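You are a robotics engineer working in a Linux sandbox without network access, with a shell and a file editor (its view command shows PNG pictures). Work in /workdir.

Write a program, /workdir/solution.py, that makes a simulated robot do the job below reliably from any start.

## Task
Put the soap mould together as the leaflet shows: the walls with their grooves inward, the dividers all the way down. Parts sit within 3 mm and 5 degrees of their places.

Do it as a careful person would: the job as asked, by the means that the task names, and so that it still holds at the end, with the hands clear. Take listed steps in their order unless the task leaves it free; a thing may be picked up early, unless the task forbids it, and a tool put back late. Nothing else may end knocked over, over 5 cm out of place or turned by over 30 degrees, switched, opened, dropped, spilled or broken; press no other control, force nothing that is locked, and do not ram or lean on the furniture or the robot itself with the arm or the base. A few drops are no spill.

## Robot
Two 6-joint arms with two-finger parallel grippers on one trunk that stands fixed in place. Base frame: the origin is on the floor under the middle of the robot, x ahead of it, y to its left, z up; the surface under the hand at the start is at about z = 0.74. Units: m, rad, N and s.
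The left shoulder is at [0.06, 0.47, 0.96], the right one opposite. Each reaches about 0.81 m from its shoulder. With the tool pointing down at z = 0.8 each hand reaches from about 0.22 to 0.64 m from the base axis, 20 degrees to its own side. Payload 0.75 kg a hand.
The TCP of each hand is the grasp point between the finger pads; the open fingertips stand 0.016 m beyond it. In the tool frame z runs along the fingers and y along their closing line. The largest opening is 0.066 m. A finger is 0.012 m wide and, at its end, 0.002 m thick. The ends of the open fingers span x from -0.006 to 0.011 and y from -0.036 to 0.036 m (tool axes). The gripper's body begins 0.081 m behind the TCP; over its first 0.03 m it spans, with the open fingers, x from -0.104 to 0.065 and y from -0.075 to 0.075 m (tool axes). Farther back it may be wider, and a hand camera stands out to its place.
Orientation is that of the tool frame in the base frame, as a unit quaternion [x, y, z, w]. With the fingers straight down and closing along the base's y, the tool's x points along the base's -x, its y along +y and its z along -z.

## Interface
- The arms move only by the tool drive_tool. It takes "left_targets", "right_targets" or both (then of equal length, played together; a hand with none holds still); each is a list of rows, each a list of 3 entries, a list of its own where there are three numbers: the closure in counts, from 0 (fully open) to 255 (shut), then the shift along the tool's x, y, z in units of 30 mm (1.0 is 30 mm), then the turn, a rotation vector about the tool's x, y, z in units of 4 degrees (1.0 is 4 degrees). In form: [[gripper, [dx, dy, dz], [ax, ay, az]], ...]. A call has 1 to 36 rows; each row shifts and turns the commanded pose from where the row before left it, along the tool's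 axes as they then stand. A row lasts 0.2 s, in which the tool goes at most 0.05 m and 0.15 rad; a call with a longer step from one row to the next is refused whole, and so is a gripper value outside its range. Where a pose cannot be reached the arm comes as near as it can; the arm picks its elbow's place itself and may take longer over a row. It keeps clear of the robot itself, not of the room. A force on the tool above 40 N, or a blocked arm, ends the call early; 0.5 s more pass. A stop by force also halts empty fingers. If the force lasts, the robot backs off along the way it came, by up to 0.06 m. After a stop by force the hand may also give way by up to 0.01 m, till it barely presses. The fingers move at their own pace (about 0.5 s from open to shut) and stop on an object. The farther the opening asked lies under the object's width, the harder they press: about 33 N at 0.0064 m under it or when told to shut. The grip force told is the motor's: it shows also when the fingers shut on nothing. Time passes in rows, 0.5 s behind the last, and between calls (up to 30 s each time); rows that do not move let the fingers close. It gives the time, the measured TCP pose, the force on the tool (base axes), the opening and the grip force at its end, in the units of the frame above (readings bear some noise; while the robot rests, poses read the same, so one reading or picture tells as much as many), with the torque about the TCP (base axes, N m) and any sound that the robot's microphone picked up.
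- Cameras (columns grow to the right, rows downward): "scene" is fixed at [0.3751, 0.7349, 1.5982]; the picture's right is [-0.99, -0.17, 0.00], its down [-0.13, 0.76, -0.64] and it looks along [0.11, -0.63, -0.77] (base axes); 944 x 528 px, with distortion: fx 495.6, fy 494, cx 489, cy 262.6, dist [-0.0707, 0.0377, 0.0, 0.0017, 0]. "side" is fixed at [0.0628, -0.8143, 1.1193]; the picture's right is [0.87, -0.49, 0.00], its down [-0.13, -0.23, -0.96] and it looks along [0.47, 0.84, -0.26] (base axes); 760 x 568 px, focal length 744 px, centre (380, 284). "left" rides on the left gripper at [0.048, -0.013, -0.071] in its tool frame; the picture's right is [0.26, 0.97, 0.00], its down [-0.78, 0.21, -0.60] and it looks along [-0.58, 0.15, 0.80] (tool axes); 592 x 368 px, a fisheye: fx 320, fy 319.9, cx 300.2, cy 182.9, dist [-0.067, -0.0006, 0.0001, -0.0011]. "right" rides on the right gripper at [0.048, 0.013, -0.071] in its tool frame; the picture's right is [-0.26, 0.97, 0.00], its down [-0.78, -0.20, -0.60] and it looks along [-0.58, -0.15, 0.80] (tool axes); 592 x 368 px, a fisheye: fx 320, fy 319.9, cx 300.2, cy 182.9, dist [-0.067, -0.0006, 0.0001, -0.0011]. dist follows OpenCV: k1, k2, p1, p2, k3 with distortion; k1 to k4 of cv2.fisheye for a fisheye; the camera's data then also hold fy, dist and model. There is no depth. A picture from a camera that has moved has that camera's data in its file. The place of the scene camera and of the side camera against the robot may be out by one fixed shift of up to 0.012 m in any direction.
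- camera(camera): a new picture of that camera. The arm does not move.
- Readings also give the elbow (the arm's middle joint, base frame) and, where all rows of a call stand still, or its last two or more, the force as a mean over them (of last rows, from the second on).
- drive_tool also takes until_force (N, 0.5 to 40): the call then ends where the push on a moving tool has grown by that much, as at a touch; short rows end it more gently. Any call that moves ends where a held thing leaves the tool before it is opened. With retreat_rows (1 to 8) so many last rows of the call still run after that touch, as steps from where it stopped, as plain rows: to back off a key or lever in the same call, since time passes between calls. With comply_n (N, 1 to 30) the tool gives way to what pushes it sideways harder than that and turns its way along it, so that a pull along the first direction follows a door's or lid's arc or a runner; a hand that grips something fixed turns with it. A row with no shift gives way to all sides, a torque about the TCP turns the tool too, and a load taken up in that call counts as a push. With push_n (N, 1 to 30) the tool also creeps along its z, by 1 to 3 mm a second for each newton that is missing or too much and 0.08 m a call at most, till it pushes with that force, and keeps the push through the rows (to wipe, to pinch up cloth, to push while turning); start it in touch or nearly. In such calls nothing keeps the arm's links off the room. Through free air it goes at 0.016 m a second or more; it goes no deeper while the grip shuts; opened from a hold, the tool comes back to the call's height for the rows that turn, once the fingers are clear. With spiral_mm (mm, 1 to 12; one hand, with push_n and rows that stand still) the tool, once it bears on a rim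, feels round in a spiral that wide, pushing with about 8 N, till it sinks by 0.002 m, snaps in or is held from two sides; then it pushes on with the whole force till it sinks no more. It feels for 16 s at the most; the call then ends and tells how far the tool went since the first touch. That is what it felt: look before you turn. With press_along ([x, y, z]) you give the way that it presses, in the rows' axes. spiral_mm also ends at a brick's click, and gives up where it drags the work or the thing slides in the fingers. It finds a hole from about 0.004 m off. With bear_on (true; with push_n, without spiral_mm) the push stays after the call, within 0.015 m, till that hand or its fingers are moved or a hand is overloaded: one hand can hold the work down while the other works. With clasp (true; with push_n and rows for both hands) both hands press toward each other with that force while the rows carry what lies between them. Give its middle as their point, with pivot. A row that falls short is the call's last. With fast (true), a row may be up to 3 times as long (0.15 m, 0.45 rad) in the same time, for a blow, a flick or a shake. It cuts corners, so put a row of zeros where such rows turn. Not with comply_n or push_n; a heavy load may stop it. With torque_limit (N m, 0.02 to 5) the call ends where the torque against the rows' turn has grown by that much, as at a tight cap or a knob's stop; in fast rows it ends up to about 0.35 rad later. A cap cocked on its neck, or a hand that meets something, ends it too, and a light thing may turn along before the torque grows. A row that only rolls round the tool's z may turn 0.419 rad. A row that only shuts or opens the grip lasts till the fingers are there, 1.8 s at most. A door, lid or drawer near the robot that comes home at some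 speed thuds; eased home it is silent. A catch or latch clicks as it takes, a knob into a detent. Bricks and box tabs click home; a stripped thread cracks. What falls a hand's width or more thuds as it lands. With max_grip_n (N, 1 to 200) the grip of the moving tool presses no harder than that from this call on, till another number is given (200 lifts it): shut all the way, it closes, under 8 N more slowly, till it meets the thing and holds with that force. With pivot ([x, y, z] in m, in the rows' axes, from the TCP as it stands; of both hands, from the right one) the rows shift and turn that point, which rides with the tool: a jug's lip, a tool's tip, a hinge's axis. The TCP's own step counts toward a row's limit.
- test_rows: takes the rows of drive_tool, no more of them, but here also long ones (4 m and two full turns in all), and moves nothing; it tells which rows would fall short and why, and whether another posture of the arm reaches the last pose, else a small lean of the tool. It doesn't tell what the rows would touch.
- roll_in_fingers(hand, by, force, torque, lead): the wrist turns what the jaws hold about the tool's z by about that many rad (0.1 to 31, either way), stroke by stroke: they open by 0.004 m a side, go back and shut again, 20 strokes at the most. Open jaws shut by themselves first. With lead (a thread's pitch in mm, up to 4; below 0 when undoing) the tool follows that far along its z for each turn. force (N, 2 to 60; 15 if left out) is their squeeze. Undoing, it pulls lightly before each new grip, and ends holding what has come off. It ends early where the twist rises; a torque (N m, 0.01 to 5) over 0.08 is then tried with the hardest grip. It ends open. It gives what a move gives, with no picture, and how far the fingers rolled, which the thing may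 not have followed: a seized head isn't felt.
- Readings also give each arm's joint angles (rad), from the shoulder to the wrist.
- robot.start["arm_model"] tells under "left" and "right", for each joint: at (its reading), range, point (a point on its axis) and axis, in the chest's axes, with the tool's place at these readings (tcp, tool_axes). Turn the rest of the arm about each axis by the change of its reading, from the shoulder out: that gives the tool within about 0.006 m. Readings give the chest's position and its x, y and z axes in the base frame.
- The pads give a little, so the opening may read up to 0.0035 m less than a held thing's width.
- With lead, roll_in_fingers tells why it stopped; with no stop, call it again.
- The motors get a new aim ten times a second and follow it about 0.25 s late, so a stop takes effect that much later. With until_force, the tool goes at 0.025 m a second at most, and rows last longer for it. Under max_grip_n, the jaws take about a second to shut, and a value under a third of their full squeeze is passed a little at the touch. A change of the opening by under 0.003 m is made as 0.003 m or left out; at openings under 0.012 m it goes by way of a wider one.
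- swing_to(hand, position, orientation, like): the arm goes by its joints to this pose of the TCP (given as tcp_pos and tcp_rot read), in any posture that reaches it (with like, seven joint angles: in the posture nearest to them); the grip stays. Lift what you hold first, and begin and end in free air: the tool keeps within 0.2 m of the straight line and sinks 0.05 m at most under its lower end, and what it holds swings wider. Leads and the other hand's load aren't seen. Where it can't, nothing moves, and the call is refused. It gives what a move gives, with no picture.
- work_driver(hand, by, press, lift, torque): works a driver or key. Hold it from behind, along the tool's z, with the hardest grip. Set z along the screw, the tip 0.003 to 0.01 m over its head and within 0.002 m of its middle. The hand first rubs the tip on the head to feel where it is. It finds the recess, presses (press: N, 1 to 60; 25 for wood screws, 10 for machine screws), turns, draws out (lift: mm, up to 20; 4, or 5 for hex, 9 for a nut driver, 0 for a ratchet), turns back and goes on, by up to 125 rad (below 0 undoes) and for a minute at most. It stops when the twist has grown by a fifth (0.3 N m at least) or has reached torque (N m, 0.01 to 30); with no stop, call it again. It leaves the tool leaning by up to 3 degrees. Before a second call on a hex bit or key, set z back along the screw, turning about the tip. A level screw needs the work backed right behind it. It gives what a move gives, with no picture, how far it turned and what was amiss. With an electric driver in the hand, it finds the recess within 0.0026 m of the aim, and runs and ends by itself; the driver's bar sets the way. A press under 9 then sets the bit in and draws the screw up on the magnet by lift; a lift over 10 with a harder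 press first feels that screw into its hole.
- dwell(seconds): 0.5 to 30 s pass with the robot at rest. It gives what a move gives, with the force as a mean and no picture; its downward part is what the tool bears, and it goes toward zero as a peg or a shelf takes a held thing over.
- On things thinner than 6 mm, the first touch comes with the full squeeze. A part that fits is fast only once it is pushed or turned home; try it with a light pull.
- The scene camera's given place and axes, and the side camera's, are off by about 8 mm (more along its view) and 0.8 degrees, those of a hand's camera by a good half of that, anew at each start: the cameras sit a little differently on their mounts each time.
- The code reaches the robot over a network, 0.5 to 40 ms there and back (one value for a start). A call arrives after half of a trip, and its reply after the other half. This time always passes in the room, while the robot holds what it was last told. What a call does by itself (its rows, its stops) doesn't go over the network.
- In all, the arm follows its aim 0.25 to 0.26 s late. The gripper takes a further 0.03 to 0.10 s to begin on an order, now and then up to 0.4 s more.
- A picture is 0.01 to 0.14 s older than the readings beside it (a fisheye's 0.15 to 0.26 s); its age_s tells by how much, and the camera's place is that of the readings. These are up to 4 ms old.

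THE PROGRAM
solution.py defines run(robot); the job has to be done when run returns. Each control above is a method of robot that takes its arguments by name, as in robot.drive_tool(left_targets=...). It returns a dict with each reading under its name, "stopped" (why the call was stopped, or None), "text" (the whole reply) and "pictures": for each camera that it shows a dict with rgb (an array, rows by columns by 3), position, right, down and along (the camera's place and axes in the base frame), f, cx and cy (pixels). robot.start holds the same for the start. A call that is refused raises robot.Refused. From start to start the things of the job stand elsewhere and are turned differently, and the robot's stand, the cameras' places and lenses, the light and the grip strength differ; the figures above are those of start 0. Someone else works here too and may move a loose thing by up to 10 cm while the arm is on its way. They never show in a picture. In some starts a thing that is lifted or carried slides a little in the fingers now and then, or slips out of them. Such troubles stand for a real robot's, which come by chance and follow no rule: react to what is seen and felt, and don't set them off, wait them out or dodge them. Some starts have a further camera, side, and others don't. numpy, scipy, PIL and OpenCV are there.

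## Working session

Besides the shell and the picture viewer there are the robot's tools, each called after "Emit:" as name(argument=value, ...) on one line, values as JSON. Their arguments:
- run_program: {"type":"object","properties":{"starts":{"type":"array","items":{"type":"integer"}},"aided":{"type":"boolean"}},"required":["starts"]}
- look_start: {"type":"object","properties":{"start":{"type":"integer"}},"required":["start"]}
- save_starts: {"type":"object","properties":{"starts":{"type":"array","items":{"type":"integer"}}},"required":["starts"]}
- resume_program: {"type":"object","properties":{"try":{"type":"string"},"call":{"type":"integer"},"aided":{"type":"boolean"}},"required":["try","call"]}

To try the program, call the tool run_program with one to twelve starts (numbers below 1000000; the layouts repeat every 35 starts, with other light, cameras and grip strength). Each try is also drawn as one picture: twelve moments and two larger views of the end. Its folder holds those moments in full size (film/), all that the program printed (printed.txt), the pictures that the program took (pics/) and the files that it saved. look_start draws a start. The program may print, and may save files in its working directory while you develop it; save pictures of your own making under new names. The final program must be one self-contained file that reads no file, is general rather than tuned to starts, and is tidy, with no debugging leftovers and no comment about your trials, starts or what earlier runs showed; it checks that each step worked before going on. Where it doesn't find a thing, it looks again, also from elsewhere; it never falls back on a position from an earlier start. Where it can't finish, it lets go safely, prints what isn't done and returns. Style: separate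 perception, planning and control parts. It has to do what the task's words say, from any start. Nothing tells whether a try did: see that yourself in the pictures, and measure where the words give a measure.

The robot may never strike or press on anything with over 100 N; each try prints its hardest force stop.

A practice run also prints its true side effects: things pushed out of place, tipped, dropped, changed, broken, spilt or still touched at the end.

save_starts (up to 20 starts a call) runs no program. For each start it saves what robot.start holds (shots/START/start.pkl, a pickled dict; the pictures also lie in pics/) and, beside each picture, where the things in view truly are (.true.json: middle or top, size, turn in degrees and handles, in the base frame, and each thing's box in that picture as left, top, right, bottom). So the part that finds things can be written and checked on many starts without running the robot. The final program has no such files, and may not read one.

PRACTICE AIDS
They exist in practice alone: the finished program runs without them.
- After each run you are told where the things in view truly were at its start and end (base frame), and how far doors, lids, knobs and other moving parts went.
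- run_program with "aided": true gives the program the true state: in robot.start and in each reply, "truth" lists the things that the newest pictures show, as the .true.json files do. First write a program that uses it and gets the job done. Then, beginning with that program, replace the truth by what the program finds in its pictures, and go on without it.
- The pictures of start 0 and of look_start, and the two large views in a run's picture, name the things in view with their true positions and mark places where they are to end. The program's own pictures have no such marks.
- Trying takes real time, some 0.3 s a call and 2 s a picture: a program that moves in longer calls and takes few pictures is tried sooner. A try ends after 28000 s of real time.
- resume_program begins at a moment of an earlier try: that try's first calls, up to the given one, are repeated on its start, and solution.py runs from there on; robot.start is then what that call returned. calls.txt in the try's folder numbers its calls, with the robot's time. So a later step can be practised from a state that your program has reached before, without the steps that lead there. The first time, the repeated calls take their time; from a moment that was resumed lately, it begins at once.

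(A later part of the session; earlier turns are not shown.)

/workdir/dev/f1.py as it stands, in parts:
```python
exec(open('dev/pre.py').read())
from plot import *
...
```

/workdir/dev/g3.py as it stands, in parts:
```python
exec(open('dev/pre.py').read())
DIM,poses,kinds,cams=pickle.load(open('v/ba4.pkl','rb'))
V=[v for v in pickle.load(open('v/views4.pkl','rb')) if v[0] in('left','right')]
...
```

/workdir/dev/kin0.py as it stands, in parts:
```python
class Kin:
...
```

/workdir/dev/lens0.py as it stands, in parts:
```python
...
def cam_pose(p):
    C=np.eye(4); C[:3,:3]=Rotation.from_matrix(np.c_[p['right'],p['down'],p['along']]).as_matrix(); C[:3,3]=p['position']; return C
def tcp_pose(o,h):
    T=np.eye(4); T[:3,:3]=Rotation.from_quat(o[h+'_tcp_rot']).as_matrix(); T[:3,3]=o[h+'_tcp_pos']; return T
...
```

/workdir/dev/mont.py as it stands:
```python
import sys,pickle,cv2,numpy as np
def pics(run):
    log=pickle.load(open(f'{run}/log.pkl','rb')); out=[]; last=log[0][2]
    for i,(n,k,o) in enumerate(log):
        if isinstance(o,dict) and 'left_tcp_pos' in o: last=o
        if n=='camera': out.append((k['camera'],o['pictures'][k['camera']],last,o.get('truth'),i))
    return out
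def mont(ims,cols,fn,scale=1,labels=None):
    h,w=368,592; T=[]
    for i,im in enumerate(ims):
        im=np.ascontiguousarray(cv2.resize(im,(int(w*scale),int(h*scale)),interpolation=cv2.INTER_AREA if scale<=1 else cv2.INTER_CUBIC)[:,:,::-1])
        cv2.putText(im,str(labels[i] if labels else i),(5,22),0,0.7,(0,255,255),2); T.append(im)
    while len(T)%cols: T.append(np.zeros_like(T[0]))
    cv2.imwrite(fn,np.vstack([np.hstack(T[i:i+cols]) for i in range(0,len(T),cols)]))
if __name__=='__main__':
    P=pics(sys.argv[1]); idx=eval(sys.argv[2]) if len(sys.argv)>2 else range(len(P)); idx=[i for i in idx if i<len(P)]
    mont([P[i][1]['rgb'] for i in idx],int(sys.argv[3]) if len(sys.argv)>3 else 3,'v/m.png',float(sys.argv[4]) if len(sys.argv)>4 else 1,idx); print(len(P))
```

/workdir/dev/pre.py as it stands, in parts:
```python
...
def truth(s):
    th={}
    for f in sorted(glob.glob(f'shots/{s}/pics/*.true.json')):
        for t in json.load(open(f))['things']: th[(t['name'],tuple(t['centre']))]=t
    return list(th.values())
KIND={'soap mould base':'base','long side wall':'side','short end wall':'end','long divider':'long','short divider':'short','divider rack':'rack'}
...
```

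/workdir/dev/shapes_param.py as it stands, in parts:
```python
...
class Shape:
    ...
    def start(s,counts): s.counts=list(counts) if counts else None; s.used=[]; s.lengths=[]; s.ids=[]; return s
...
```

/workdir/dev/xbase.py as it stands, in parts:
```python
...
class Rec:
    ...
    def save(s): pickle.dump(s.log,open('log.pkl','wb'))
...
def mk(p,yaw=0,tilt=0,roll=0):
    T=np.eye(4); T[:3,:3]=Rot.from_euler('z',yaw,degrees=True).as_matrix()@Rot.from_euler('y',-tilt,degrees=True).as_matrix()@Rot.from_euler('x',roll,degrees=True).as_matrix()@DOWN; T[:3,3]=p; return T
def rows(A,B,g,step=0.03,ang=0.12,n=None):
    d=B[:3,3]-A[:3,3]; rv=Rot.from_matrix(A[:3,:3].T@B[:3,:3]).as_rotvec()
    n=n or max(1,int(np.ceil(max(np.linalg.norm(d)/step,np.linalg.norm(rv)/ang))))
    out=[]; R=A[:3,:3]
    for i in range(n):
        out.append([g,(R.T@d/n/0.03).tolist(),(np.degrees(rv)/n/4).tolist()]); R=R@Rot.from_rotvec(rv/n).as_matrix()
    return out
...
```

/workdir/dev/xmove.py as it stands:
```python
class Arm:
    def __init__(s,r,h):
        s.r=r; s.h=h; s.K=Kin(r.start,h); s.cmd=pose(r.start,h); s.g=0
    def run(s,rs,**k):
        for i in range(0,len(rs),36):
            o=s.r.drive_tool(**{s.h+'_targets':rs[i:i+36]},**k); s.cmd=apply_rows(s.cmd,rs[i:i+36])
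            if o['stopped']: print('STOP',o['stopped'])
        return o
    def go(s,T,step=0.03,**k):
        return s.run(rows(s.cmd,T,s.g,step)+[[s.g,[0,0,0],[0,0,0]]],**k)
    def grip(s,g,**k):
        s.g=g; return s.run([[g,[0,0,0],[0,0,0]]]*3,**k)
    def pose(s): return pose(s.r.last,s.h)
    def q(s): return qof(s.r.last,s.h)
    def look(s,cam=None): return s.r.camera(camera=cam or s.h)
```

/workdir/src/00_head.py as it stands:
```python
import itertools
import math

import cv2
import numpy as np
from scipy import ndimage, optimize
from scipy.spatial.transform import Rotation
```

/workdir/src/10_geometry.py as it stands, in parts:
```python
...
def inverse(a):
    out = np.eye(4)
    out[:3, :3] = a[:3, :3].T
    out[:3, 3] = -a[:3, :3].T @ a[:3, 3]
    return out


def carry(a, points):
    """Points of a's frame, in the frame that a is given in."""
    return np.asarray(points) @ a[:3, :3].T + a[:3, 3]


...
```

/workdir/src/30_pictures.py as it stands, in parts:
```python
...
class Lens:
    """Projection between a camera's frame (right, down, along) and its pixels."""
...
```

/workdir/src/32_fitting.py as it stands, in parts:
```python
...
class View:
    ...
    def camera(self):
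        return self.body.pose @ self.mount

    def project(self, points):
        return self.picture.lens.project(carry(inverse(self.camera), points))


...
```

View /workdir/start0/pics/000_scene.png

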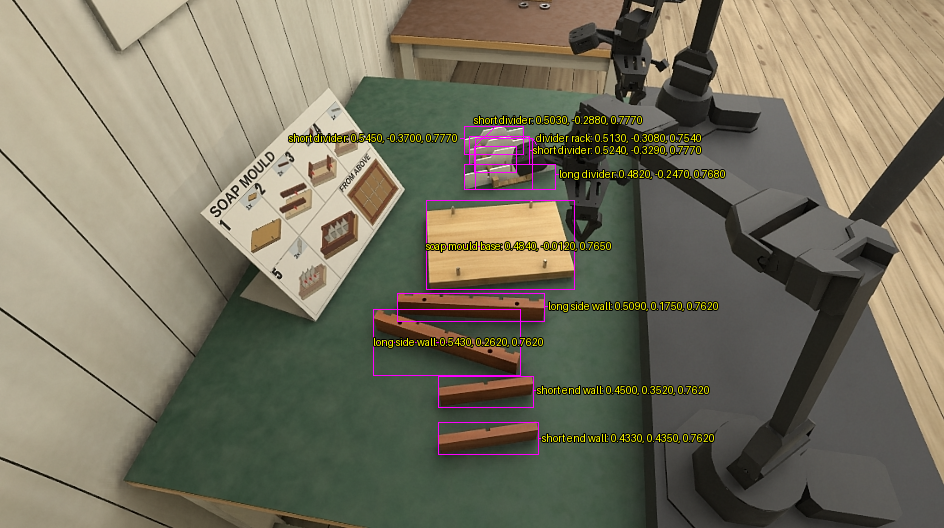

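```bash
cd /workdir; cat > /tmp/t.py <<'E'
exec(open('dev/pre.py').read())
for s in range(35):
    th=truth(s)
    o=[]
    for k in ('base','side','end','rack'):
        for t in th:
            if KIND.get(t['name'])==k: o.append(f"{k[0]}({t['centre'][0]:.2f},{t['centre'][1]:+.2f},{t['yaw']:+4.0f})")
    print(s,' '.join(o))
print(json.dumps(truth(0),indent=0)[:200].replace('\n',''))
for t in truth(0): print(t)
print(pickle.load(open('v/ba4.pkl','rb'))[0] if isinstance(pickle.load(open('v/ba4.pkl','rb')),(list,tuple)) else '')
E
python3 /tmp/t.py
```

```text
0 b(0.48,-0.01,-165) s(0.51,+0.17,  +6) s(0.54,+0.26, -11) e(0.43,+0.43, +17) e(0.45,+0.35, +17) r(0.51,-0.31, -63)
1 b(0.49,-0.14,  +5) s(0.53,+0.07,-165) s(0.52,+0.15,  +3) e(0.53,+0.23,-171) e(0.45,+0.37, +80) r(0.49,-0.45, -74)
2 b(0.55,-0.06,+172) s(0.53,+0.21,  +9) s(0.58,+0.39,  -3) e(0.57,+0.33,  +1) e(0.43,+0.52,  +2) r(0.53,-0.34, -75)
3 b(0.51,-0.01, +22) s(0.66,+0.24,  -4) s(0.59,+0.31,  -3) e(0.61,+0.38,-177) e(0.58,+0.49, -29) r(0.60,-0.35, -71)
4 b(0.52,-0.08,+162) s(0.60,+0.13,  +5) s(0.49,+0.19,  +0) e(0.46,+0.27, +30) e(0.44,+0.43,+141) r(0.53,-0.42, -69)
5 b(0.58,-0.14, +99) s(0.55,+0.07,  +3) s(0.54,+0.18,  -4) e(0.50,+0.34, -99) e(0.58,+0.37, -77)
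6 b(0.48,-0.03,+166) s(0.50,+0.18,  -4) s(0.62,+0.25,  -5) e(0.63,+0.30,  +2) e(0.42,+0.34,-161) r(0.45,-0.29, -97)
7 b(0.58,-0.15,-171) s(0.52,+0.04, -12) s(0.63,+0.17,+177) e(0.60,+0.24,+171) e(0.61,+0.39,-150) r(0.52,-0.44,-123)
8 b(0.53,+0.06,  +4) s(0.67,+0.25, +18) s(0.55,+0.37,-180) e(0.54,+0.47,  -2) e(0.63,+0.42,  -9) r(0.47,-0.24, -89)
9 b(0.49,-0.02, -16) s(0.55,+0.18,  +0) s(0.57,+0.24,  -3) e(0.48,+0.29,  -9) e(0.45,+0.42, -35) r(0.47,-0.39, -56)
10 b(0.48,-0.05,-143) s(0.56,+0.17,  +2) s(0.44,+0.27,-171) e(0.71,+0.31,-141) e(0.49,+0.46,+136) r(0.50,-0.38, -64)
11 b(0.49,-0.05, -33) s(0.56,+0.16,  +1) s(0.57,+0.20,  +2) e(0.67,+0.31,+149) e(0.46,+0.46,-135) r(0.50,-0.37, -85)
12 b(0.48,-0.17,+178) s(0.44,+0.08,+143) s(0.60,+0.21,-180) e(0.51,+0.25,  +0) e(0.52,+0.37, +50) r(0.46,-0.42,-103)
13 b(0.53,+0.01, -39) s(0.61,+0.23,  -2) s(0.49,+0.28,  +2) e(0.55,+0.35, +12) e(0.72,+0.45,-114)
14 b(0.45,+0.00, +15) s(0.64,+0.21,  -3) s(0.60,+0.28,  -1) e(0.42,+0.36,  -4) e(0.61,+0.41,  +7)
15 b(0.53,+0.02,+174) s(0.52,+0.23,+179) s(0.49,+0.30,  +3) e(0.63,+0.38,  +1) e(0.56,+0.50, -80) r(0.50,-0.30,-116)
16 b(0.53,-0.03,-166) s(0.64,+0.19,-177) s(0.57,+0.24,  +0) e(0.56,+0.32, -16) e(0.54,+0.15,  -3)
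17 b(0.53,-0.06, +33) s(0.68,+0.16,  -5) s(0.35,+0.24,+177) e(0.47,+0.34,+144) e(0.64,+0.44, +64) r(0.55,-0.34, -85)
18 b(0.60,-0.09, +14) s(0.46,+0.11,  -3) s(0.52,+0.18,  +1) e(0.51,+0.23,  +9) e(0.53,+0.36,  +2)
19 b(0.51,-0.04,-179) s(0.46,+0.12,  -7) s(0.58,+0.25,  -5) e(0.43,+0.34, +27) e(0.70,+0.40,  -9)
20 b(0.42,-0.09,+114) s(0.59,+0.13,-177) s(0.56,+0.21,  -5) e(0.38,+0.27,+179) e(0.42,+0.33, -16) r(0.54,-0.40, -88)
21 b(0.53,-0.06,-169) s(0.62,+0.15,-172) s(0.48,+0.28,+179) e(0.44,+0.36,+162) e(0.51,+0.45,  +6) r(0.56,-0.34,-100)
22 b(0.48,-0.06,+172) s(0.49,+0.17,+161) s(0.61,+0.28,  +2) e(0.41,+0.38,+155) e(0.73,+0.35,+169) r(0.54,-0.34, -65)
23 b(0.55,-0.15,+169) s(0.40,+0.06,+168) s(0.56,+0.18,  -3) e(0.47,+0.24,-166) e(0.49,+0.38, -83) r(0.47,-0.42, -90)
24 b(0.44,+0.05,-174) s(0.47,-0.11,+179) s(0.64,+0.27,+173) e(0.56,+0.36,  +2) e(0.60,+0.45, +20) r(0.45,-0.26,-111)
25 b(0.56,-0.04,-172) s(0.63,+0.15,  +1) s(0.49,+0.24,  -1) e(0.61,+0.30, +11) e(0.35,+0.35,+162)
26 b(0.44,+0.04,-111) s(0.53,+0.28,  +4) s(0.64,+0.35,  +0) e(0.38,+0.42, -30) e(0.71,+0.43,-155) r(0.48,-0.30,-106)
27 b(0.49,-0.02,  -8) s(0.47,+0.27,+179) s(0.57,+0.32,  -2) e(0.66,+0.45,+169) e(0.47,+0.54, -30) r(0.48,-0.29, -66)
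28 b(0.44,-0.10,-169) s(0.58,+0.29,+176) s(0.58,+0.22,  -2) e(0.55,+0.12,+147) e(0.49,+0.43,+119) r(0.57,-0.38, -76)
29 b(0.45,-0.01, +13) s(0.53,+0.18,+177) s(0.53,+0.26,  +4) e(0.51,+0.30,  +1) e(0.39,+0.41, -35) r(0.53,-0.27,-110)
30 b(0.57,-0.05,-126) s(0.55,+0.19,  -5) s(0.52,+0.26,+177) e(0.61,+0.31,  -7) e(0.50,+0.45,-164)
31 b(0.54,-0.04,+174) s(0.47,+0.18, -23) s(0.49,+0.43,+172) e(0.51,+0.29,  +4) e(0.55,+0.35,+168) r(0.47,-0.32, -80)
32 b(0.54,-0.10, +43) s(0.56,+0.16, +13) s(0.60,+0.24,  +5) e(0.54,+0.31, +10) e(0.62,+0.40,-158) r(0.55,-0.45,-101)
33 b(0.59,-0.04,+155) s(0.54,+0.18, -10) s(0.47,+0.30,-177) e(0.49,+0.47,+160) e(0.40,+0.38,  -7) r(0.42,-0.35,-112)
34 b(0.43,-0.05, -69) s(0.57,+0.17,  +0) s(0.54,+0.24,  +5) e(0.46,+0.31,+170) e(0.51,+0.42,+176) r(0.46,-0.37, -96)
[{"name": "soap mould base","centre": [0.484,-0.012,0.765],"size": [0.31,0.216,0.05],"yaw": -165.0,"tilt": 0,"foot_top_z": [0.74,0.79],"box": [218,307,508,439]},{"name": "lo
{'name': 'soap mould base', 'centre': [0.484, -0.012, 0.765], 'size': [0.31, 0.216, 0.05], 'yaw': -165.0, 'tilt': 0, 'foot_top_z': [0.74, 0.79], 'box': [218, 307, 508, 439]}
{'name': 'long side wall', 'centre': [0.509, 0.175, 0.762], 'size': [0.292, 0.022, 0.045], 'yaw': 6.0, 'tilt': 0, 'foot_top_z': [0.74, 0.785], 'box': [231, 284, 406, 351]}
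{'name': 'short end wall', 'centre': [0.433, 0.435, 0.762], 'size': [0.165, 0.015, 0.045], 'yaw': 17.0, 'tilt': 0, 'foot_top_z': [0.74, 0.785], 'box': [179, 261, 264, 305]}
{'name': 'long side wall', 'centre': [0.543, 0.262, 0.762], 'size': [0.292, 0.022, 0.045], 'yaw': -11.0, 'tilt': 0, 'foot_top_z': [0.74, 0.785], 'box': [229, 275, 408, 317]}
{'name': 'short end wall', 'centre': [0.45, 0.352, 0.762], 'size': [0.165, 0.015, 0.045], 'yaw': 17.0, 'tilt': 0, 'foot_top_z': [0.74, 0.785], 'box': [202, 270, 290, 317]}
{'name': 'long divider', 'centre': [0.482, -0.247, 0.768], 'size': [0.244, 0.004, 0.045], 'yaw': 27.0, 'tilt': 0, 'foot_top_z': [0.746, 0.791], 'box': [408, 368, 525, 500]}
{'name': 'short divider', 'centre': [0.503, -0.288, 0.777], 'size': [0.165, 0.004, 0.062], 'yaw': 27.0, 'tilt': 0, 'foot_top_z': [0.746, 0.808], 'box': [474, 388, 550, 496]}
{'name': 'short divider', 'centre': [0.524, -0.329, 0.777], 'size': [0.165, 0.004, 0.062], 'yaw': 27.0, 'tilt': 0, 'foot_top_z': [0.746, 0.808], 'box': [521, 398, 593, 512]}
{'name': 'short divider', 'centre': [0.545, -0.37, 0.777], 'size': [0.165, 0.004, 0.062], 'yaw': 27.0, 'tilt': 0, 'foot_top_z': [0.746, 0.808], 'box': [572, 409, 638, 529]}
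{'name': 'divider rack', 'centre': [0.513, -0.308, 0.754], 'size': [0.174, 0.104, 0.028], 'yaw': -63.0, 'tilt': 0, 'foot_top_z': [0.74, 0.768], 'box': [445, 409, 644, 525]}
{'t': np.float64(0.026426225430719423), 'px': 0.095, 'py': 0.088, 'pr': 0.004, 'ph': 0.024, 'ptip': 0.002, 'pc': 0.004, 'xe': np.float64(0.1255513351081008), 'we': np.float64(0.016765422549378135), 'de': np.float64(0.0060071500637499204), 's': np.float64(0.05993673619394728), 'wn': np.float64(0.005768039181647311), 'dn': np.float64(0.005972032641567537), 'hx': np.float64(0.09190481801097494), 'hy': np.float64(0.0030037347178569133), 'hr': np.float64(0.004405072510221019), 'c': np.float64(0.00014466274454874662), 'ewn': np.float64(0.005596937175255738), 'edn': np.float64(0.0050442345253856186), 'ls': np.float64(0.060025635682469894), 'lw': np.float64(0.0058037015952865706), 'ld': np.float64(0.023192387372792053), 'tb': np.float64(0.03838531976046537), 'tt': np.float64(0.028457976717789914), 'sw': np.float64(0.005980034169300075), 'sd': np.float64(0.023356003691697245), 'rail': np.float64(0.013618209567885335), 'rw': 0.0056, 'LL': np.float64(0.29202496426648905), 'LT': np.float64(0.022117800505469444), 'LH': np.float64(0.044538058591686094), 'EL': np.float64(0.16489509663591864), 'ET': np.float64(0.014984776897440948), 'EH': np.float64(0.044924552451584596), 'BL': np.float64(0.3097564799025216), 'BW': np.float64(0.21522950492190746), 'DL': np.float64(0.24349937445684997), 'DT': np.float64(0.003914718962195473), 'SL': np.float64(0.16494481102027536), 'SH': np.float64(0.06117515580737406), 'DH': np.float64(0.04420072721341921)}
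```

```bash
cd /workdir; cat > dev/x4.py <<'E'
def show(r,tag):
    o=r.last; b=[t for t in o.get('truth',[]) if 'base' in t['name']]
    print(tag,[(t['centre'],t['yaw'],t['tilt']) for t in b],o['left_tcp_pos'],o['left_wrist_force'],o['left_width'],o['left_grip_force'],'|',o['right_tcp_pos'],o['right_wrist_force'],o['right_width'],o['right_grip_force'],o['stopped'])
def both(r,L,R,A,B,n=None,step=0.02):
    n=n or max(len(rows(L.cmd,A,0,step)),len(rows(R.cmd,B,0,step)))
    a=rows(L.cmd,A,L.g,n=n)+[[L.g,[0,0,0],[0,0,0]]]; b=rows(R.cmd,B,R.g,n=n)+[[R.g,[0,0,0],[0,0,0]]]
    o=r.drive_tool(left_targets=a,right_targets=b); L.cmd=A.copy(); R.cmd=B.copy()
    if o['stopped']: print('STOP',o['stopped'])
def pins(x,y,yaw,z):
    c,s=np.cos(np.radians(yaw)),np.sin(np.radians(yaw))
    return [np.array([x-0.092*c-k*0.0914*s,y-0.092*s+k*0.0914*c,z]) for k in (1,-1)]
def run(robot):
    r=Rec(robot)
    try:
        L=Arm(r,'left'); R=Arm(r,'right')
        b=[t for t in robot.start['truth'] if 'base' in t['name']][0]; x,y=b['centre'][:2]; yaw=(b['yaw']+90)%180-90
        a,c=pins(x,y,yaw,0.86); L.g=R.g=100
        both(r,L,R,mk(a,-50,25),mk(c,50,25),step=0.03); L.look(); R.look(); show(r,'hover')
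        a,c=pins(x,y,yaw,0.788)
        both(r,L,R,mk(a,-50,25),mk(c,50,25)); L.look(); R.look(); show(r,'down')
        L.g=R.g=255; both(r,L,R,L.cmd,R.cmd,n=4); L.look(); R.look(); r.camera(camera='scene'); show(r,'grip')
        for f in (0.25,0.5,0.75,1.0):
            a,c=pins(x+(0.41-x)*f,y+(-0.03-y)*f,yaw*(1-f),0.792)
            both(r,L,R,mk(a,-50,25),mk(c,50,25),step=0.008); r.camera(camera='scene'); r.dwell(seconds=0.5); show(r,'drag'); print(a,c)
        L.g=R.g=100; both(r,L,R,L.cmd,R.cmd,n=4); show(r,'open')
        a,c=pins(0.41,-0.03,0,0.9); both(r,L,R,mk(a,-50,25),mk(c,50,25)); 
        L.go(mk([0.3,0.2,0.9],0,-20)); L.look(); L.go(mk([0.3,0.2,0.9],90,0)); L.look(); L.go(mk([0.3,0.25,0.85],-90,0)); L.look()
        R.go(mk([0.3,-0.2,0.9],0,-20)); R.look(); r.camera(camera='scene'); r.camera(camera='side')
    finally: r.save()
E
cat dev/xbase.py dev/kin0.py dev/xmove.py dev/x4.py > solution.py
```

```text
(no output)
```

Emit:
run_program(starts=[0], aided=true)

```text
start 0: the program ran to its end; ended at 36 s after 34 calls; force stops 0; side effects: none; picture: runs/006_start0/film.png
truly, at the start (base frame, m): soap mould base middle [0.484, -0.012, 0.765], turned -165.0 degrees; long side wall middle [0.509, 0.175, 0.762], turned 6.0 degrees; short end wall middle [0.433, 0.435, 0.762], turned 17.0 degrees; long side wall middle [0.543, 0.262, 0.762], turned -11.0 degrees; short end wall middle [0.45, 0.352, 0.762], turned 17.0 degrees; long divider middle [0.482, -0.247, 0.768], turned 27.0 degrees; short divider middle [0.503, -0.288, 0.777], turned 27.0 degrees; short divider middle [0.524, -0.329, 0.777], turned 27.0 degrees; short divider middle [0.545, -0.37, 0.777], turned 27.0 degrees; divider rack middle [0.513,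 -0.308, 0.754], turned -63.0 degrees
truly, at the end (base frame, m): soap mould base middle [0.42, -0.022, 0.765], turned -177.0 degrees; long side wall middle [0.509, 0.175, 0.762], turned 6.0 degrees; short end wall middle [0.433, 0.435, 0.762], turned 17.0 degrees; long side wall middle [0.543, 0.262, 0.762], turned -11.0 degrees; short end wall middle [0.45, 0.352, 0.762], turned 17.0 degrees; long divider middle [0.482, -0.247, 0.768], turned 27.0 degrees; short divider middle [0.503, -0.288, 0.777], turned 27.0 degrees; short divider middle [0.524, -0.329, 0.777], turned 27.0 degrees; short divider middle [0.545, -0.37, 0.777], turned 27.0 degrees; divider rack middle [0.513, -0.308, 0.754], turned -63.0 degrees
hover [([0.484, -0.012, 0.765], -165.0, 0)] [0.3723, 0.0497, 0.8693] [0.1, -1.0, 2.7] 0.04 0.0 | [0.4195, -0.1207, 0.8689] [1.3, 2.0, 4.3] 0.04 0.0 None
down [([0.484, -0.012, 0.765], -165.0, 0)] [0.3741, 0.0499, 0.7954] [1.0, -1.0, 2.7] 0.04 0.1 | [0.4189, -0.1209, 0.7947] [0.0, 0.0, 3.2] 0.04 0.1 None
grip [([0.484, -0.011, 0.765], -165.0, 0)] [0.3719, 0.0485, 0.7947] [-1.2, -2.8, 6.9] 0.0075 33.0 | [0.4186, -0.1204, 0.7947] [0.6, -0.3, 7.7] 0.0077 33.1 None
drag [([0.471, -0.014, 0.765], -168.0, 0)] [0.3608, 0.0523, 0.79] [8.1, -10.4, -0.9] 0.0075 33.5 | [0.3976, -0.1231, 0.789] [9.8, 8.2, -4.5] 0.0075 33.1 None
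[0.3574 0.0552 0.792 ] [ 0.3931 -0.1241  0.792 ]
drag [([0.454, -0.017, 0.765], -171.0, 0)] [0.3465, 0.056, 0.7883] [4.9, -6.8, -3.7] 0.0077 33.3 | [0.3729, -0.1227, 0.789] [10.2, 8.8, -5.1] 0.0075 32.6 None
[0.3439 0.0576 0.792 ] [ 0.3677 -0.1236  0.792 ]
drag [([0.437, -0.02, 0.765], -174.0, 0)] [0.333, 0.0584, 0.7883] [6.3, -10.4, -2.5] 0.0077 32.6 | [0.3502, -0.1226, 0.7891] [11.1, 7.3, -2.6] 0.0075 33.2 None
[0.3307 0.0597 0.792 ] [ 0.3427 -0.1227  0.792 ]
drag [([0.42, -0.022, 0.765], -177.0, 0)] [0.3196, 0.0614, 0.7882] [5.4, -6.5, -2.3] 0.0077 32.6 | [0.3259, -0.1223, 0.7891] [11.3, 5.7, -3.3] 0.0075 32.1 None
[0.318  0.0614 0.792 ] [ 0.318  -0.1214  0.792 ]
open [([0.42, -0.022, 0.765], -177.0, 0)] [0.3209, 0.0621, 0.7884] [-1.1, 1.8, 0.5] 0.0398 0.1 | [0.326, -0.1218, 0.7893] [2.6, 2.1, 0.4] 0.0405 0.0 None
```

```bash
cd /workdir; python3 dev/mont.py runs/006_start0 "[0,1,2,3,4,5,11,12,13,14,15,16]" 3 0.9
```

```text
17
```

View /workdir/v/m.png

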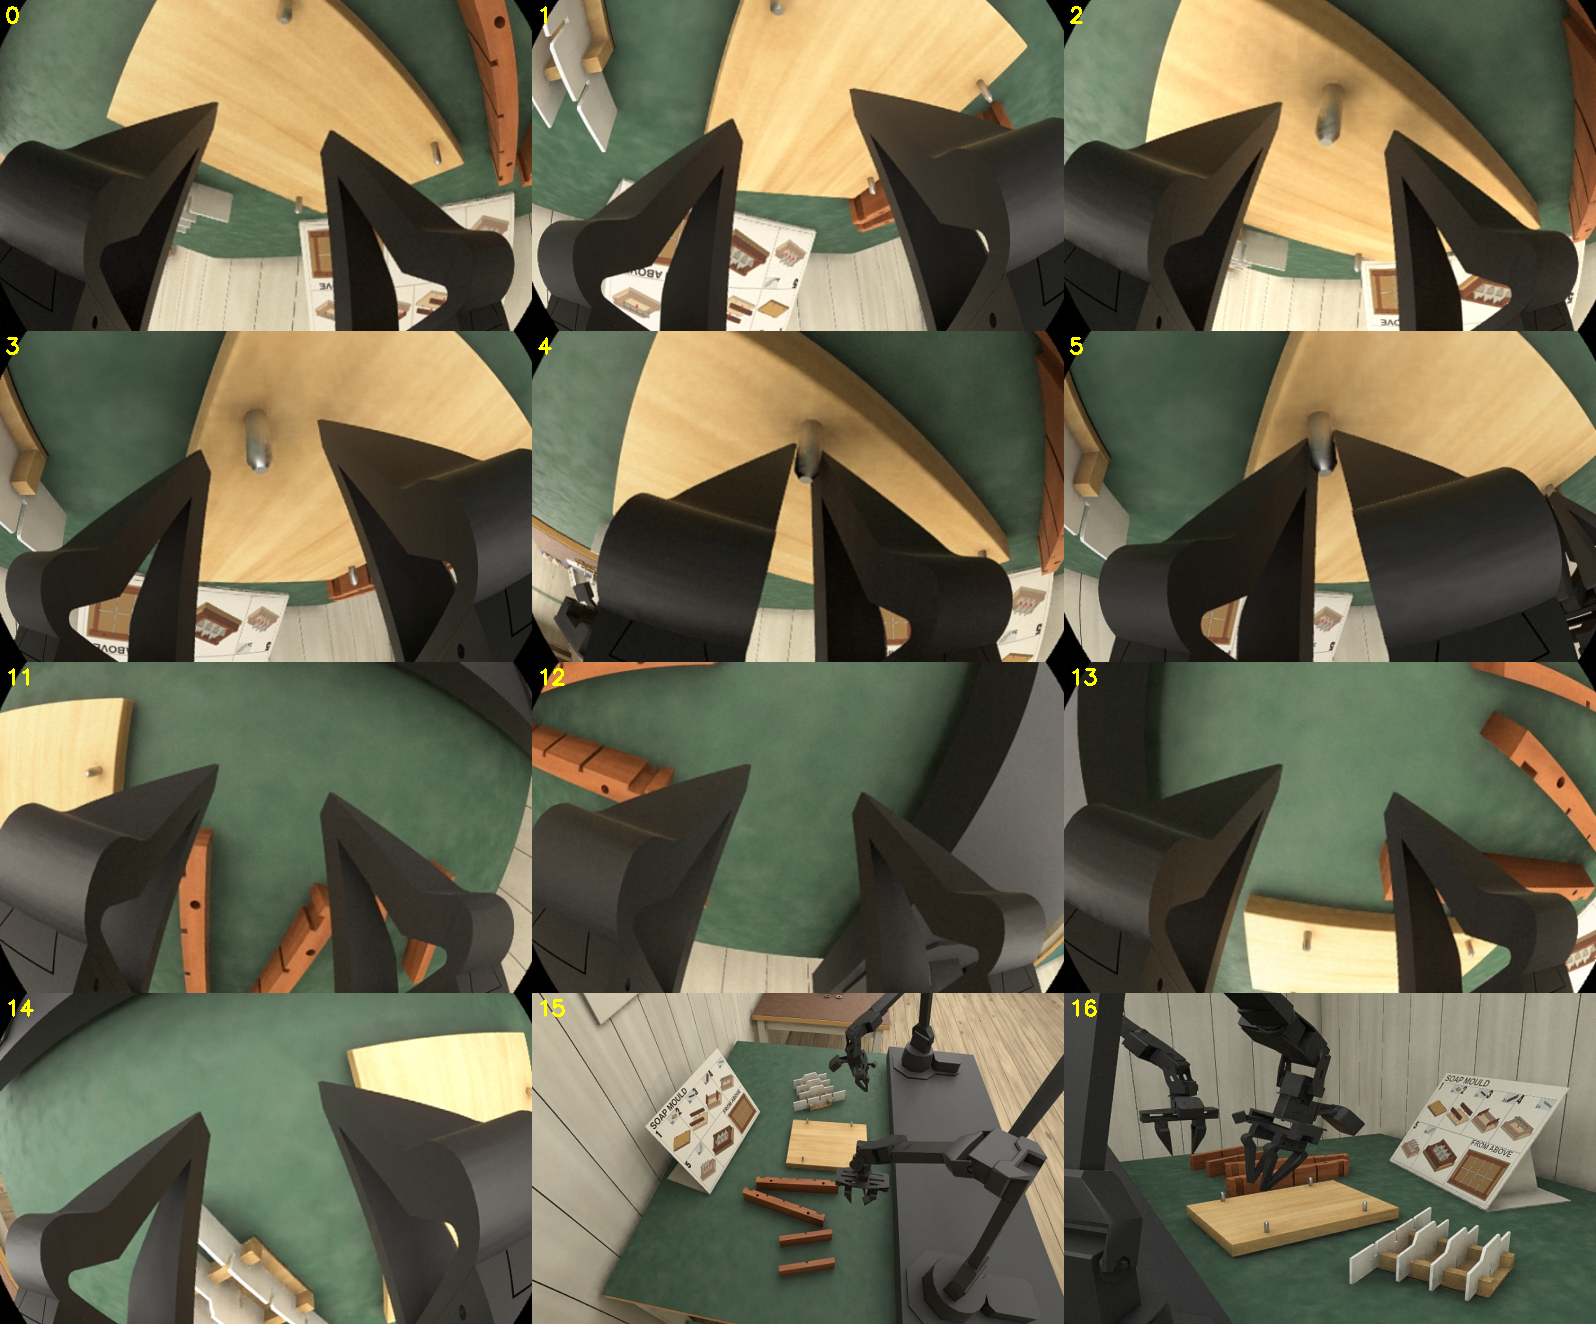

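```bash
cd /workdir; cat > /tmp/t.py <<'E'
exec(open('dev/pre.py').read())
ims=[]
for s in range(35):
    o=pickle.load(open(f'shots/{s}/start.pkl','rb')); p=o['pictures']['scene']; q=o['pictures'].get('side')
    lf=[t for t in truth(s) if t['name'] not in KIND]
    print(s,np.array(p['position']),np.array(p['along']),p['rgb'].shape[:2],round(p['f']),'| side',None if q is None else np.array(q['position']),[(t['name'],t['centre']) for t in lf])
    ims.append(p['rgb'])
mont(ims[:30],5,'v/m.png',0.62)
E
python3 /tmp/t.py
```

```text
0 [0.375 0.735 1.598] [ 0.109 -0.633 -0.766] (528, 944) 496 | side [ 0.063 -0.814  1.119] []
1 [ 0.468 -0.709  1.611] [ 0.018  0.602 -0.798] (528, 944) 424 | side [ 0.124 -1.625  1.426] []
2 [ 0.195 -0.45   1.716] [ 0.247  0.473 -0.846] (528, 944) 475 | side [0.156 0.947 1.113] []
3 [0.322 0.849 1.698] [ 0.168 -0.642 -0.748] (528, 944) 542 | side [-0.703 -1.632  1.762] []
4 [ 0.458 -0.772  1.539] [ 0.08   0.685 -0.724] (528, 944) 452 | side [ 0.097 -1.21   1.325] []
5 [0.359 0.748 1.436] [ 0.151 -0.749 -0.645] (528, 944) 483 | side [ 0.161 -0.931  1.086] []
6 [0.34  0.639 1.556] [ 0.129 -0.629 -0.766] (528, 944) 523 | side [ 0.212 -0.789  1.279] []
7 [0.436 0.641 1.559] [ 0.113 -0.636 -0.763] (528, 944) 440 | side [-0.112 -1.082  1.368] []
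8 [ 0.324 -0.903  1.692] [ 0.187  0.728 -0.659] (528, 944) 671 | side [0.061 0.846 1.12 ] []
9 [-0.593 -0.962  1.855] [ 0.606  0.553 -0.572] (528, 944) 671 | side [0.219 0.863 1.232] []
10 [ 0.287 -0.771  1.425] [ 0.241  0.734 -0.635] (528, 944) 494 | side [-0.238 -1.377  1.571] []
11 [0.155 0.807 1.38 ] [ 0.34  -0.722 -0.602] (528, 944) 508 | side [ 0.077 -0.787  1.147] []
12 [ 0.346 -0.632  1.623] [ 0.165  0.548 -0.82 ] (528, 944) 426 | side [ 0.132 -0.867  1.108] []
13 [ 0.169 -0.705  1.399] [ 0.423  0.691 -0.587] (528, 944) 543 | side [0.027 0.815 1.16 ] []
14 [ 0.207 -0.761  1.384] [ 0.323  0.756 -0.57 ] (528, 944) 573 | side [0.094 0.766 1.276] []
15 [ 0.288 -0.469  1.648] [ 0.245  0.497 -0.833] (528, 944) 431 | side [-0.005  0.802  1.234] []
16 [ 0.432 -0.712  1.478] [ 0.15   0.687 -0.711] (528, 944) 484 | side [-0.09  -1.043  1.242] []
17 [ 0.245 -0.524  1.612] [ 0.303  0.527 -0.794] (528, 944) 454 | side [ 0.067 -1.11   1.229] []
18 [0.42  0.603 1.596] [ 0.11  -0.609 -0.785] (528, 944) 490 | side [ 0.131 -0.788  1.286] []
19 [0.36  0.56  1.663] [ 0.198 -0.509 -0.838] (528, 944) 486 | side [0.061 0.781 1.199] []
20 [0.263 0.558 1.586] [ 0.174 -0.59  -0.789] (528, 944) 468 | side [ 0.27  -0.901  1.23 ] []
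21 [0.285 0.758 1.442] [ 0.265 -0.702 -0.661] (528, 944) 500 | side [ 0.282 -0.856  1.108] []
22 [0.279 0.798 1.397] [ 0.244 -0.753 -0.611] (528, 944) 528 | side [ 0.009 -0.765  1.257] []
23 [ 0.444 -0.728  1.566] [ 0.07   0.64  -0.765] (528, 944) 436 | side [ 0.351 -1.28   1.217] []
24 [-0.033 -0.808  1.614] [ 0.411  0.673 -0.615] (528, 944) 671 | side [-0.498 -1.695  1.596] []
25 [ 0.149 -0.812  1.7  ] [ 0.272  0.658 -0.702] (528, 944) 671 | side [-0.348 -1.263  1.262] []
26 [-0.451 -0.787  2.135] [ 0.529  0.476 -0.703] (528, 944) 671 | side [0.21  0.97  1.125] []
27 [ 0.378 -0.702  1.432] [ 0.12   0.756 -0.644] (528, 944) 483 | side [0.069 0.875 1.272] []
28 [ 0.496 -0.756  1.517] [-0.018  0.706 -0.708] (528, 944) 466 | side [0.25  0.881 1.311] []
29 [ 0.447 -0.575  1.573] [ 0.021  0.575 -0.818] (528, 944) 564 | side [-0.005 -1.042  1.312] []
30 [0.326 0.514 1.727] [ 0.161 -0.444 -0.881] (528, 944) 417 | side [-0.008 -0.791  1.167] []
31 [ 0.273 -0.869  1.798] [ 0.208  0.637 -0.742] (528, 944) 665 | side [ 0.098 -0.778  1.076] []
32 [ 0.194 -0.85   1.886] [ 0.256  0.569 -0.781] (528, 944) 588 | side [ 0.436 -1.318  1.16 ] []
33 [ 0.107 -0.812  1.827] [ 0.265  0.606 -0.75 ] (528, 944) 612 | side [0.106 0.86  1.153] []
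34 [ 0.064 -0.74   1.878] [ 0.306  0.536 -0.787] (528, 944) 629 | side [0.265 0.86  1.107] []
```

View /workdir/v/m.png

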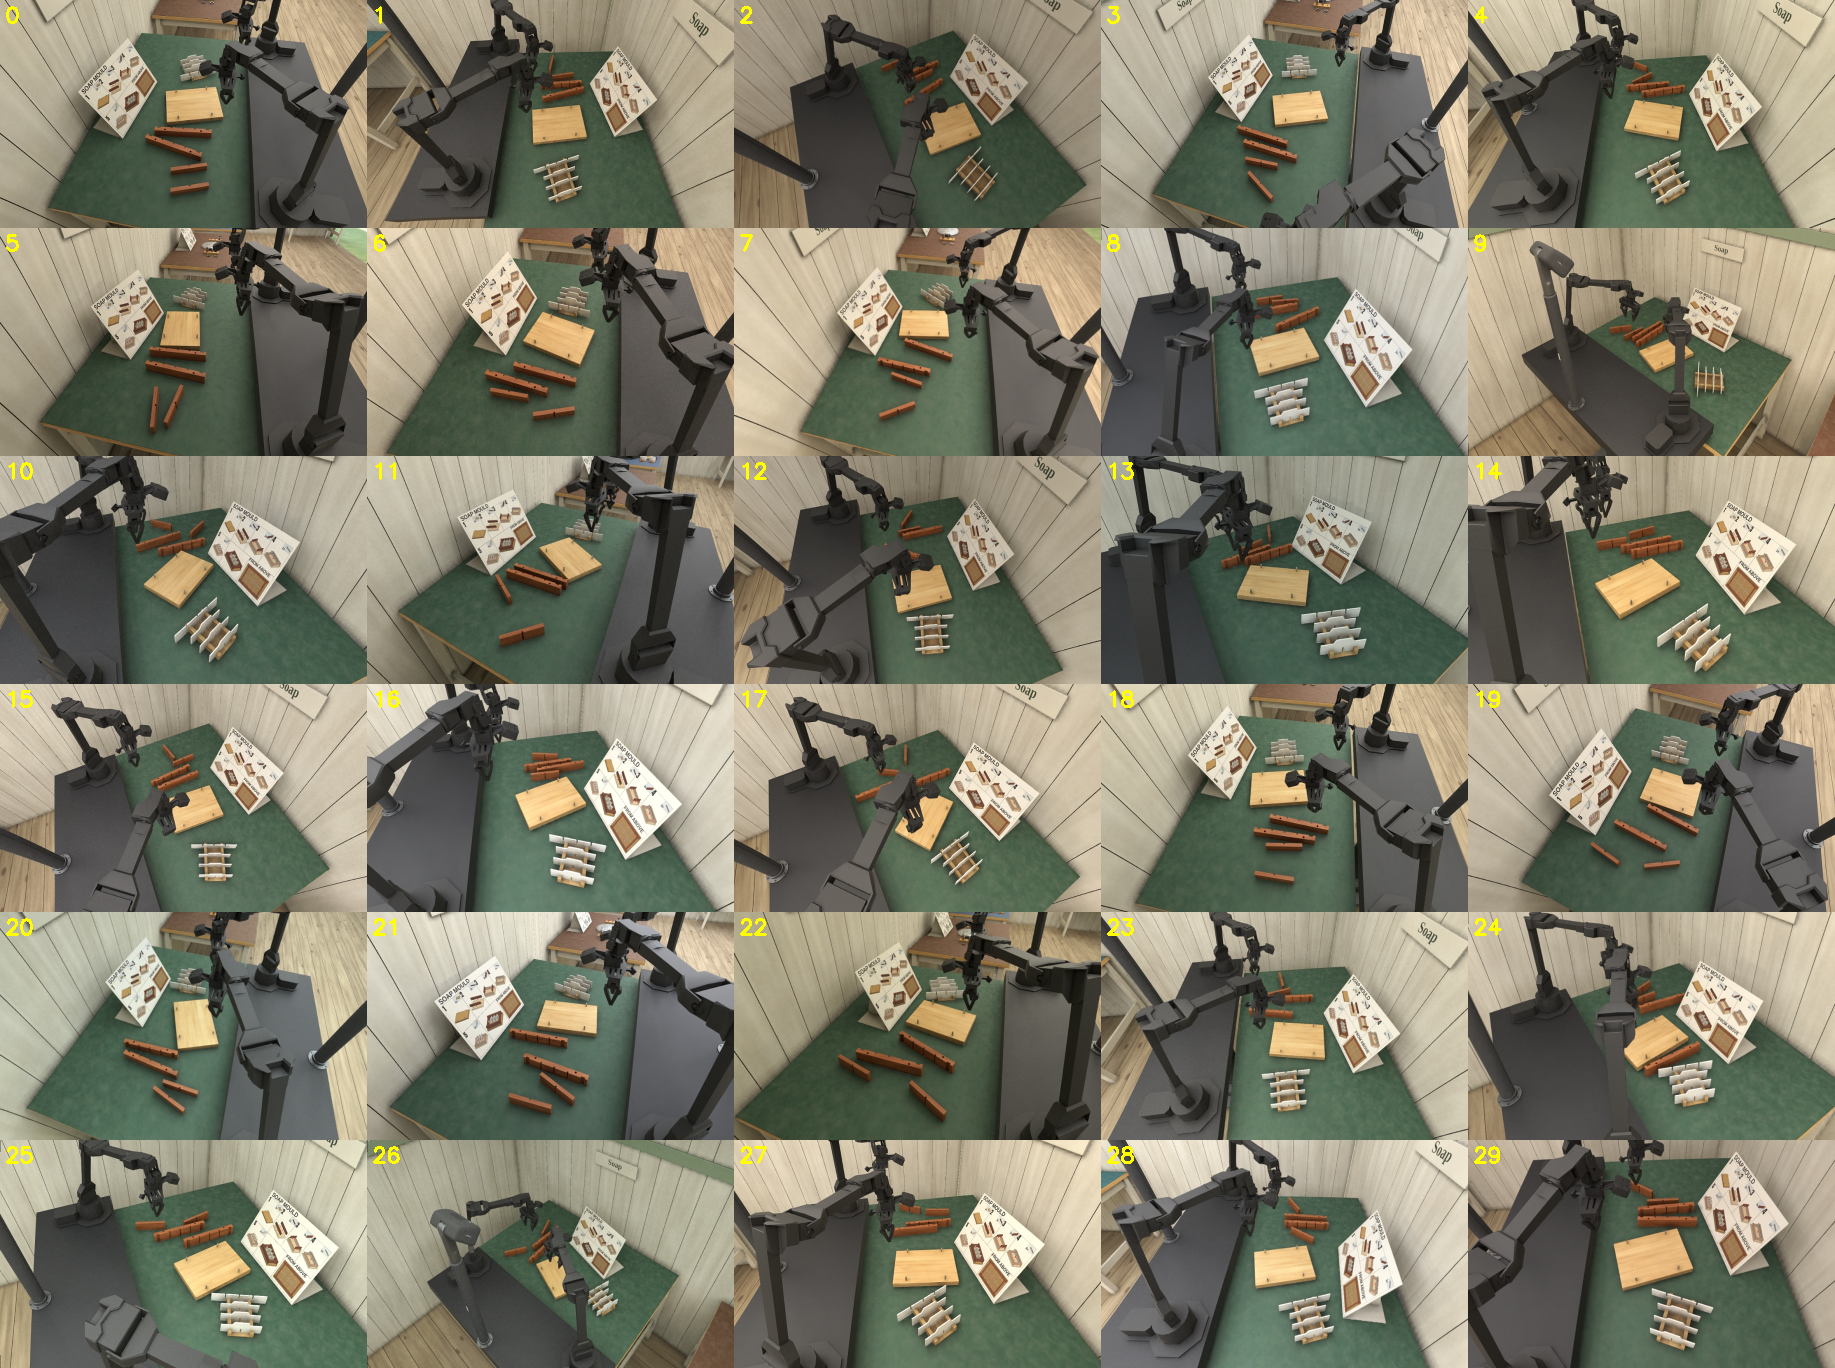

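```bash
cd /workdir; cat > /tmp/t.py <<'E'
exec(open('dev/pre.py').read()); from scipy.spatial.transform import Rotation as Rot
exec(open('dev/kin0.py').read())
np.set_printoptions(precision=4)
for s in (0,3,9,24):
    o=pickle.load(open(f'shots/{s}/start.pkl','rb'))
    print(s,o['chest position'],o['chest axes'],[k for k in o if k not in('pictures','text','arm_model')] if s==0 else '')
    for h in ('left','right'):
        K=Kin(o,h); T=np.eye(4); ax=[];pt=[]
        for i in range(6):
            ax.append(T[:3,:3]@K.A[i]); pt.append(T[:3,:3]@K.P[i]+T[:3,3])
            E=np.eye(4); E[:3,:3]=cv2.Rodrigues(K.A[i]*(0-K.at[i]))[0]; E[:3,3]=K.P[i]-E[:3,:3]@K.P[i]; T=T@E
        T=T@K.M
        if s==0: print(np.c_[pt,ax,K.rng]); print(T)
        else: print(h,pt[1],pt[2],pt[4],T[:3,3],K.at)
print(o['arm_model']['left'])
E
python3 /tmp/t.py
```

```text
0 [-0.0001, 0.0001, 0.9598] [[1.0, 0.0, 0.0], [0.0, 1.0, 0.0], [0.0, 0.0, 1.0]] ['stopped', 'time_s', 'left_tcp_pos', 'left_tcp_rot', 'left_wrist_force', 'left_moment', 'left_width', 'left_grip_force', 'left_joint angles', 'left_elbow', 'right_tcp_pos', 'right_tcp_rot', 'right_wrist_force', 'right_moment', 'right_width', 'right_grip_force', 'right_joint angles', 'right_elbow', 'chest position', 'chest axes']
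[[ 0.06    0.47    0.912   0.      0.     -1.     -3.0543  3.0543]
 [ 0.06    0.47    0.96   -0.      1.      0.     -1.8151  1.2217]
 [ 0.1196  0.47    1.26   -0.      1.     -0.      0.0349  3.1067]
 [ 0.1195  0.47    1.4599  0.      0.     -1.     -3.0543  3.0543]
 [ 0.1195  0.47    1.5599  0.0001  1.      0.     -1.8326  2.1991]
 [ 0.1195  0.47    1.6647 -0.     -0.     -1.     -3.0543  3.0543]]
[[ 1.      0.001  -0.0008  0.1194]
 [-0.001   1.      0.      0.47  ]
 [ 0.0008 -0.      1.      1.7597]
 [ 0.      0.      0.      1.    ]]
[[ 0.06   -0.47    0.9119  0.      0.      1.     -3.0543  3.0543]
 [ 0.06   -0.47    0.96   -0.0001  1.      0.     -1.8151  1.2217]
 [ 0.1196 -0.47    1.26   -0.0001  1.     -0.      0.0349  3.1067]
 [ 0.1196 -0.47    1.4599  0.0001  0.      1.     -3.0543  3.0543]
 [ 0.1196 -0.47    1.56   -0.0001  1.      0.     -1.8326  2.1991]
 [ 0.1196 -0.47    1.6647  0.0001 -0.      1.     -3.0543  3.0543]]
[[ 1.     -0.001  -0.0008  0.1196]
 [ 0.001   1.     -0.0001 -0.4701]
 [ 0.0008  0.0001  1.      1.7597]
 [ 0.      0.      0.      1.    ]]
3 [-0.0, 0.0001, 0.9601] [[1.0, 0.0, 0.0], [0.0, 1.0, 0.0], [0.0, 0.0, 1.0]] 
left [0.06 0.47 0.96] [0.1196 0.47   1.26  ] [0.1195 0.47   1.56  ] [0.1194 0.4701 1.7597] [-0.7795  0.0435  1.5019 -0.001   1.6338 -0.7789]
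right [ 0.06 -0.47  0.96] [ 0.1195 -0.47    1.26  ] [ 0.1195 -0.47    1.56  ] [ 0.1195 -0.4701  1.7598] [ 0.8929  0.2245  1.4085 -0.0002  1.5197  0.891 ]
9 [0.0001, 0.0, 0.9602] [[1.0, 0.0004, 0.0], [-0.0004, 1.0, 0.0], [0.0, 0.0, 1.0]] 
left [0.06 0.47 0.96] [0.1195 0.47   1.26  ] [0.1196 0.47   1.56  ] [0.1195 0.47   1.7597] [0.8906 0.2192 1.4097 0.0005 1.527  0.8899]
right [ 0.06 -0.47  0.96] [ 0.1195 -0.47    1.26  ] [ 0.1195 -0.47    1.5601] [ 0.1193 -0.4699  1.7599] [ 0.7385  0.247   1.397  -0.0002  1.5087  0.7367]
24 [0.0001, 0.0, 0.9599] [[1.0, 0.0004, 0.0], [-0.0004, 1.0, 0.0], [0.0, 0.0, 1.0]] 
left [0.06 0.47 0.96] [0.1196 0.47   1.26  ] [0.1196 0.47   1.56  ] [0.1196 0.47   1.7597] [ 0.6852  0.044   1.6725 -0.0003  1.4362  0.684 ]
right [ 0.06 -0.47  0.96] [ 0.1195 -0.47    1.26  ] [ 0.1195 -0.47    1.56  ] [ 0.1195 -0.47    1.7597] [1.0732 0.4138 1.0325 0.0002 1.7088 1.0708]
{'at': [0.68522, 0.04398, 0.0, 1.67255, -0.00035, 1.43623, 0.68399], 'range': [[-3.05433, 3.05433], [-1.81514, 1.22173], [0.0, 0.0], [0.03491, 3.10669], [-3.05433, 3.05433], [-1.8326, 2.19911], [-3.05433, 3.05433]], 'point': [[0.06, 0.47, -0.048], [0.06, 0.47, 0.0], [0.06, 0.47, 0.0], [0.1163, 0.424, 0.2971], [0.2695, 0.2988, 0.268], [0.3461, 0.2362, 0.2535], [0.3452, 0.237, 0.1488]], 'axis': [[0.0, 0.0, -1.0], [0.6328, 0.7743, 0.0], [0.0, 0.0, 0.0], [0.6328, 0.7743, 0.0], [-0.7661, 0.6261, 0.1453], [0.6328, 0.7743, 0.0004], [0.0085, -0.0075, 0.9999]], 'slides': [False, False, False, False, False, False, False], 'tcp': [0.3445, 0.2377, 0.0538], 'tool_axes': [[-1.0, 0.0003, 0.0077], [0.0004, 1.0, 0.0075], [-0.0077, 0.0075, -0.9999]]}
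```

```bash
cd /workdir; cat > /tmp/t.py <<'E'
exec(open('dev/pre.py').read())
P=pics('runs/006_start0')
name,p,o,tr,i=P[16]
L=Lens(p); C=cam_pose(p); S=4
im=cv2.resize(np.clip((p['rgb']/255.)**0.55*255,0,255).astype(np.uint8),None,fx=S,fy=S,interpolation=cv2.INTER_CUBIC)
def line(T,a,b,c):
    uv=L.project(carry(inverse(C)@T,np.array([a,b],float))); uv=((uv+.5)*S).astype(int); cv2.line(im,tuple(uv[0]),tuple(uv[1]),c,1,cv2.LINE_AA)
for h in ('left','right'):
    T=tcp_pose(o,h); lo=np.array([-.104,-.075,-.111]); hi=np.array([.065,.075,-.081])
    for k in range(3):
        for a in (0,1):
            for b in (0,1):
                u=lo.copy(); i,j=[x for x in range(3) if x!=k]; u[i]=(lo,hi)[a][i]; u[j]=(lo,hi)[b][j]; v=u.copy(); v[k]=hi[k]; line(T,u,v,(255,255,0))
    line(T,[0,0,-.2],[0,0,.016],(255,0,0)); line(T,[0,0,0],[.05,0,0],(0,255,255)); line(T,[0.048,0,-.071],[.048,0.013,-.071],(255,0,255))
cv2.imwrite('v/m.png',im[0:1500,400:2200,::-1])
E
python3 /tmp/t.py
```

```text
(no output)
```

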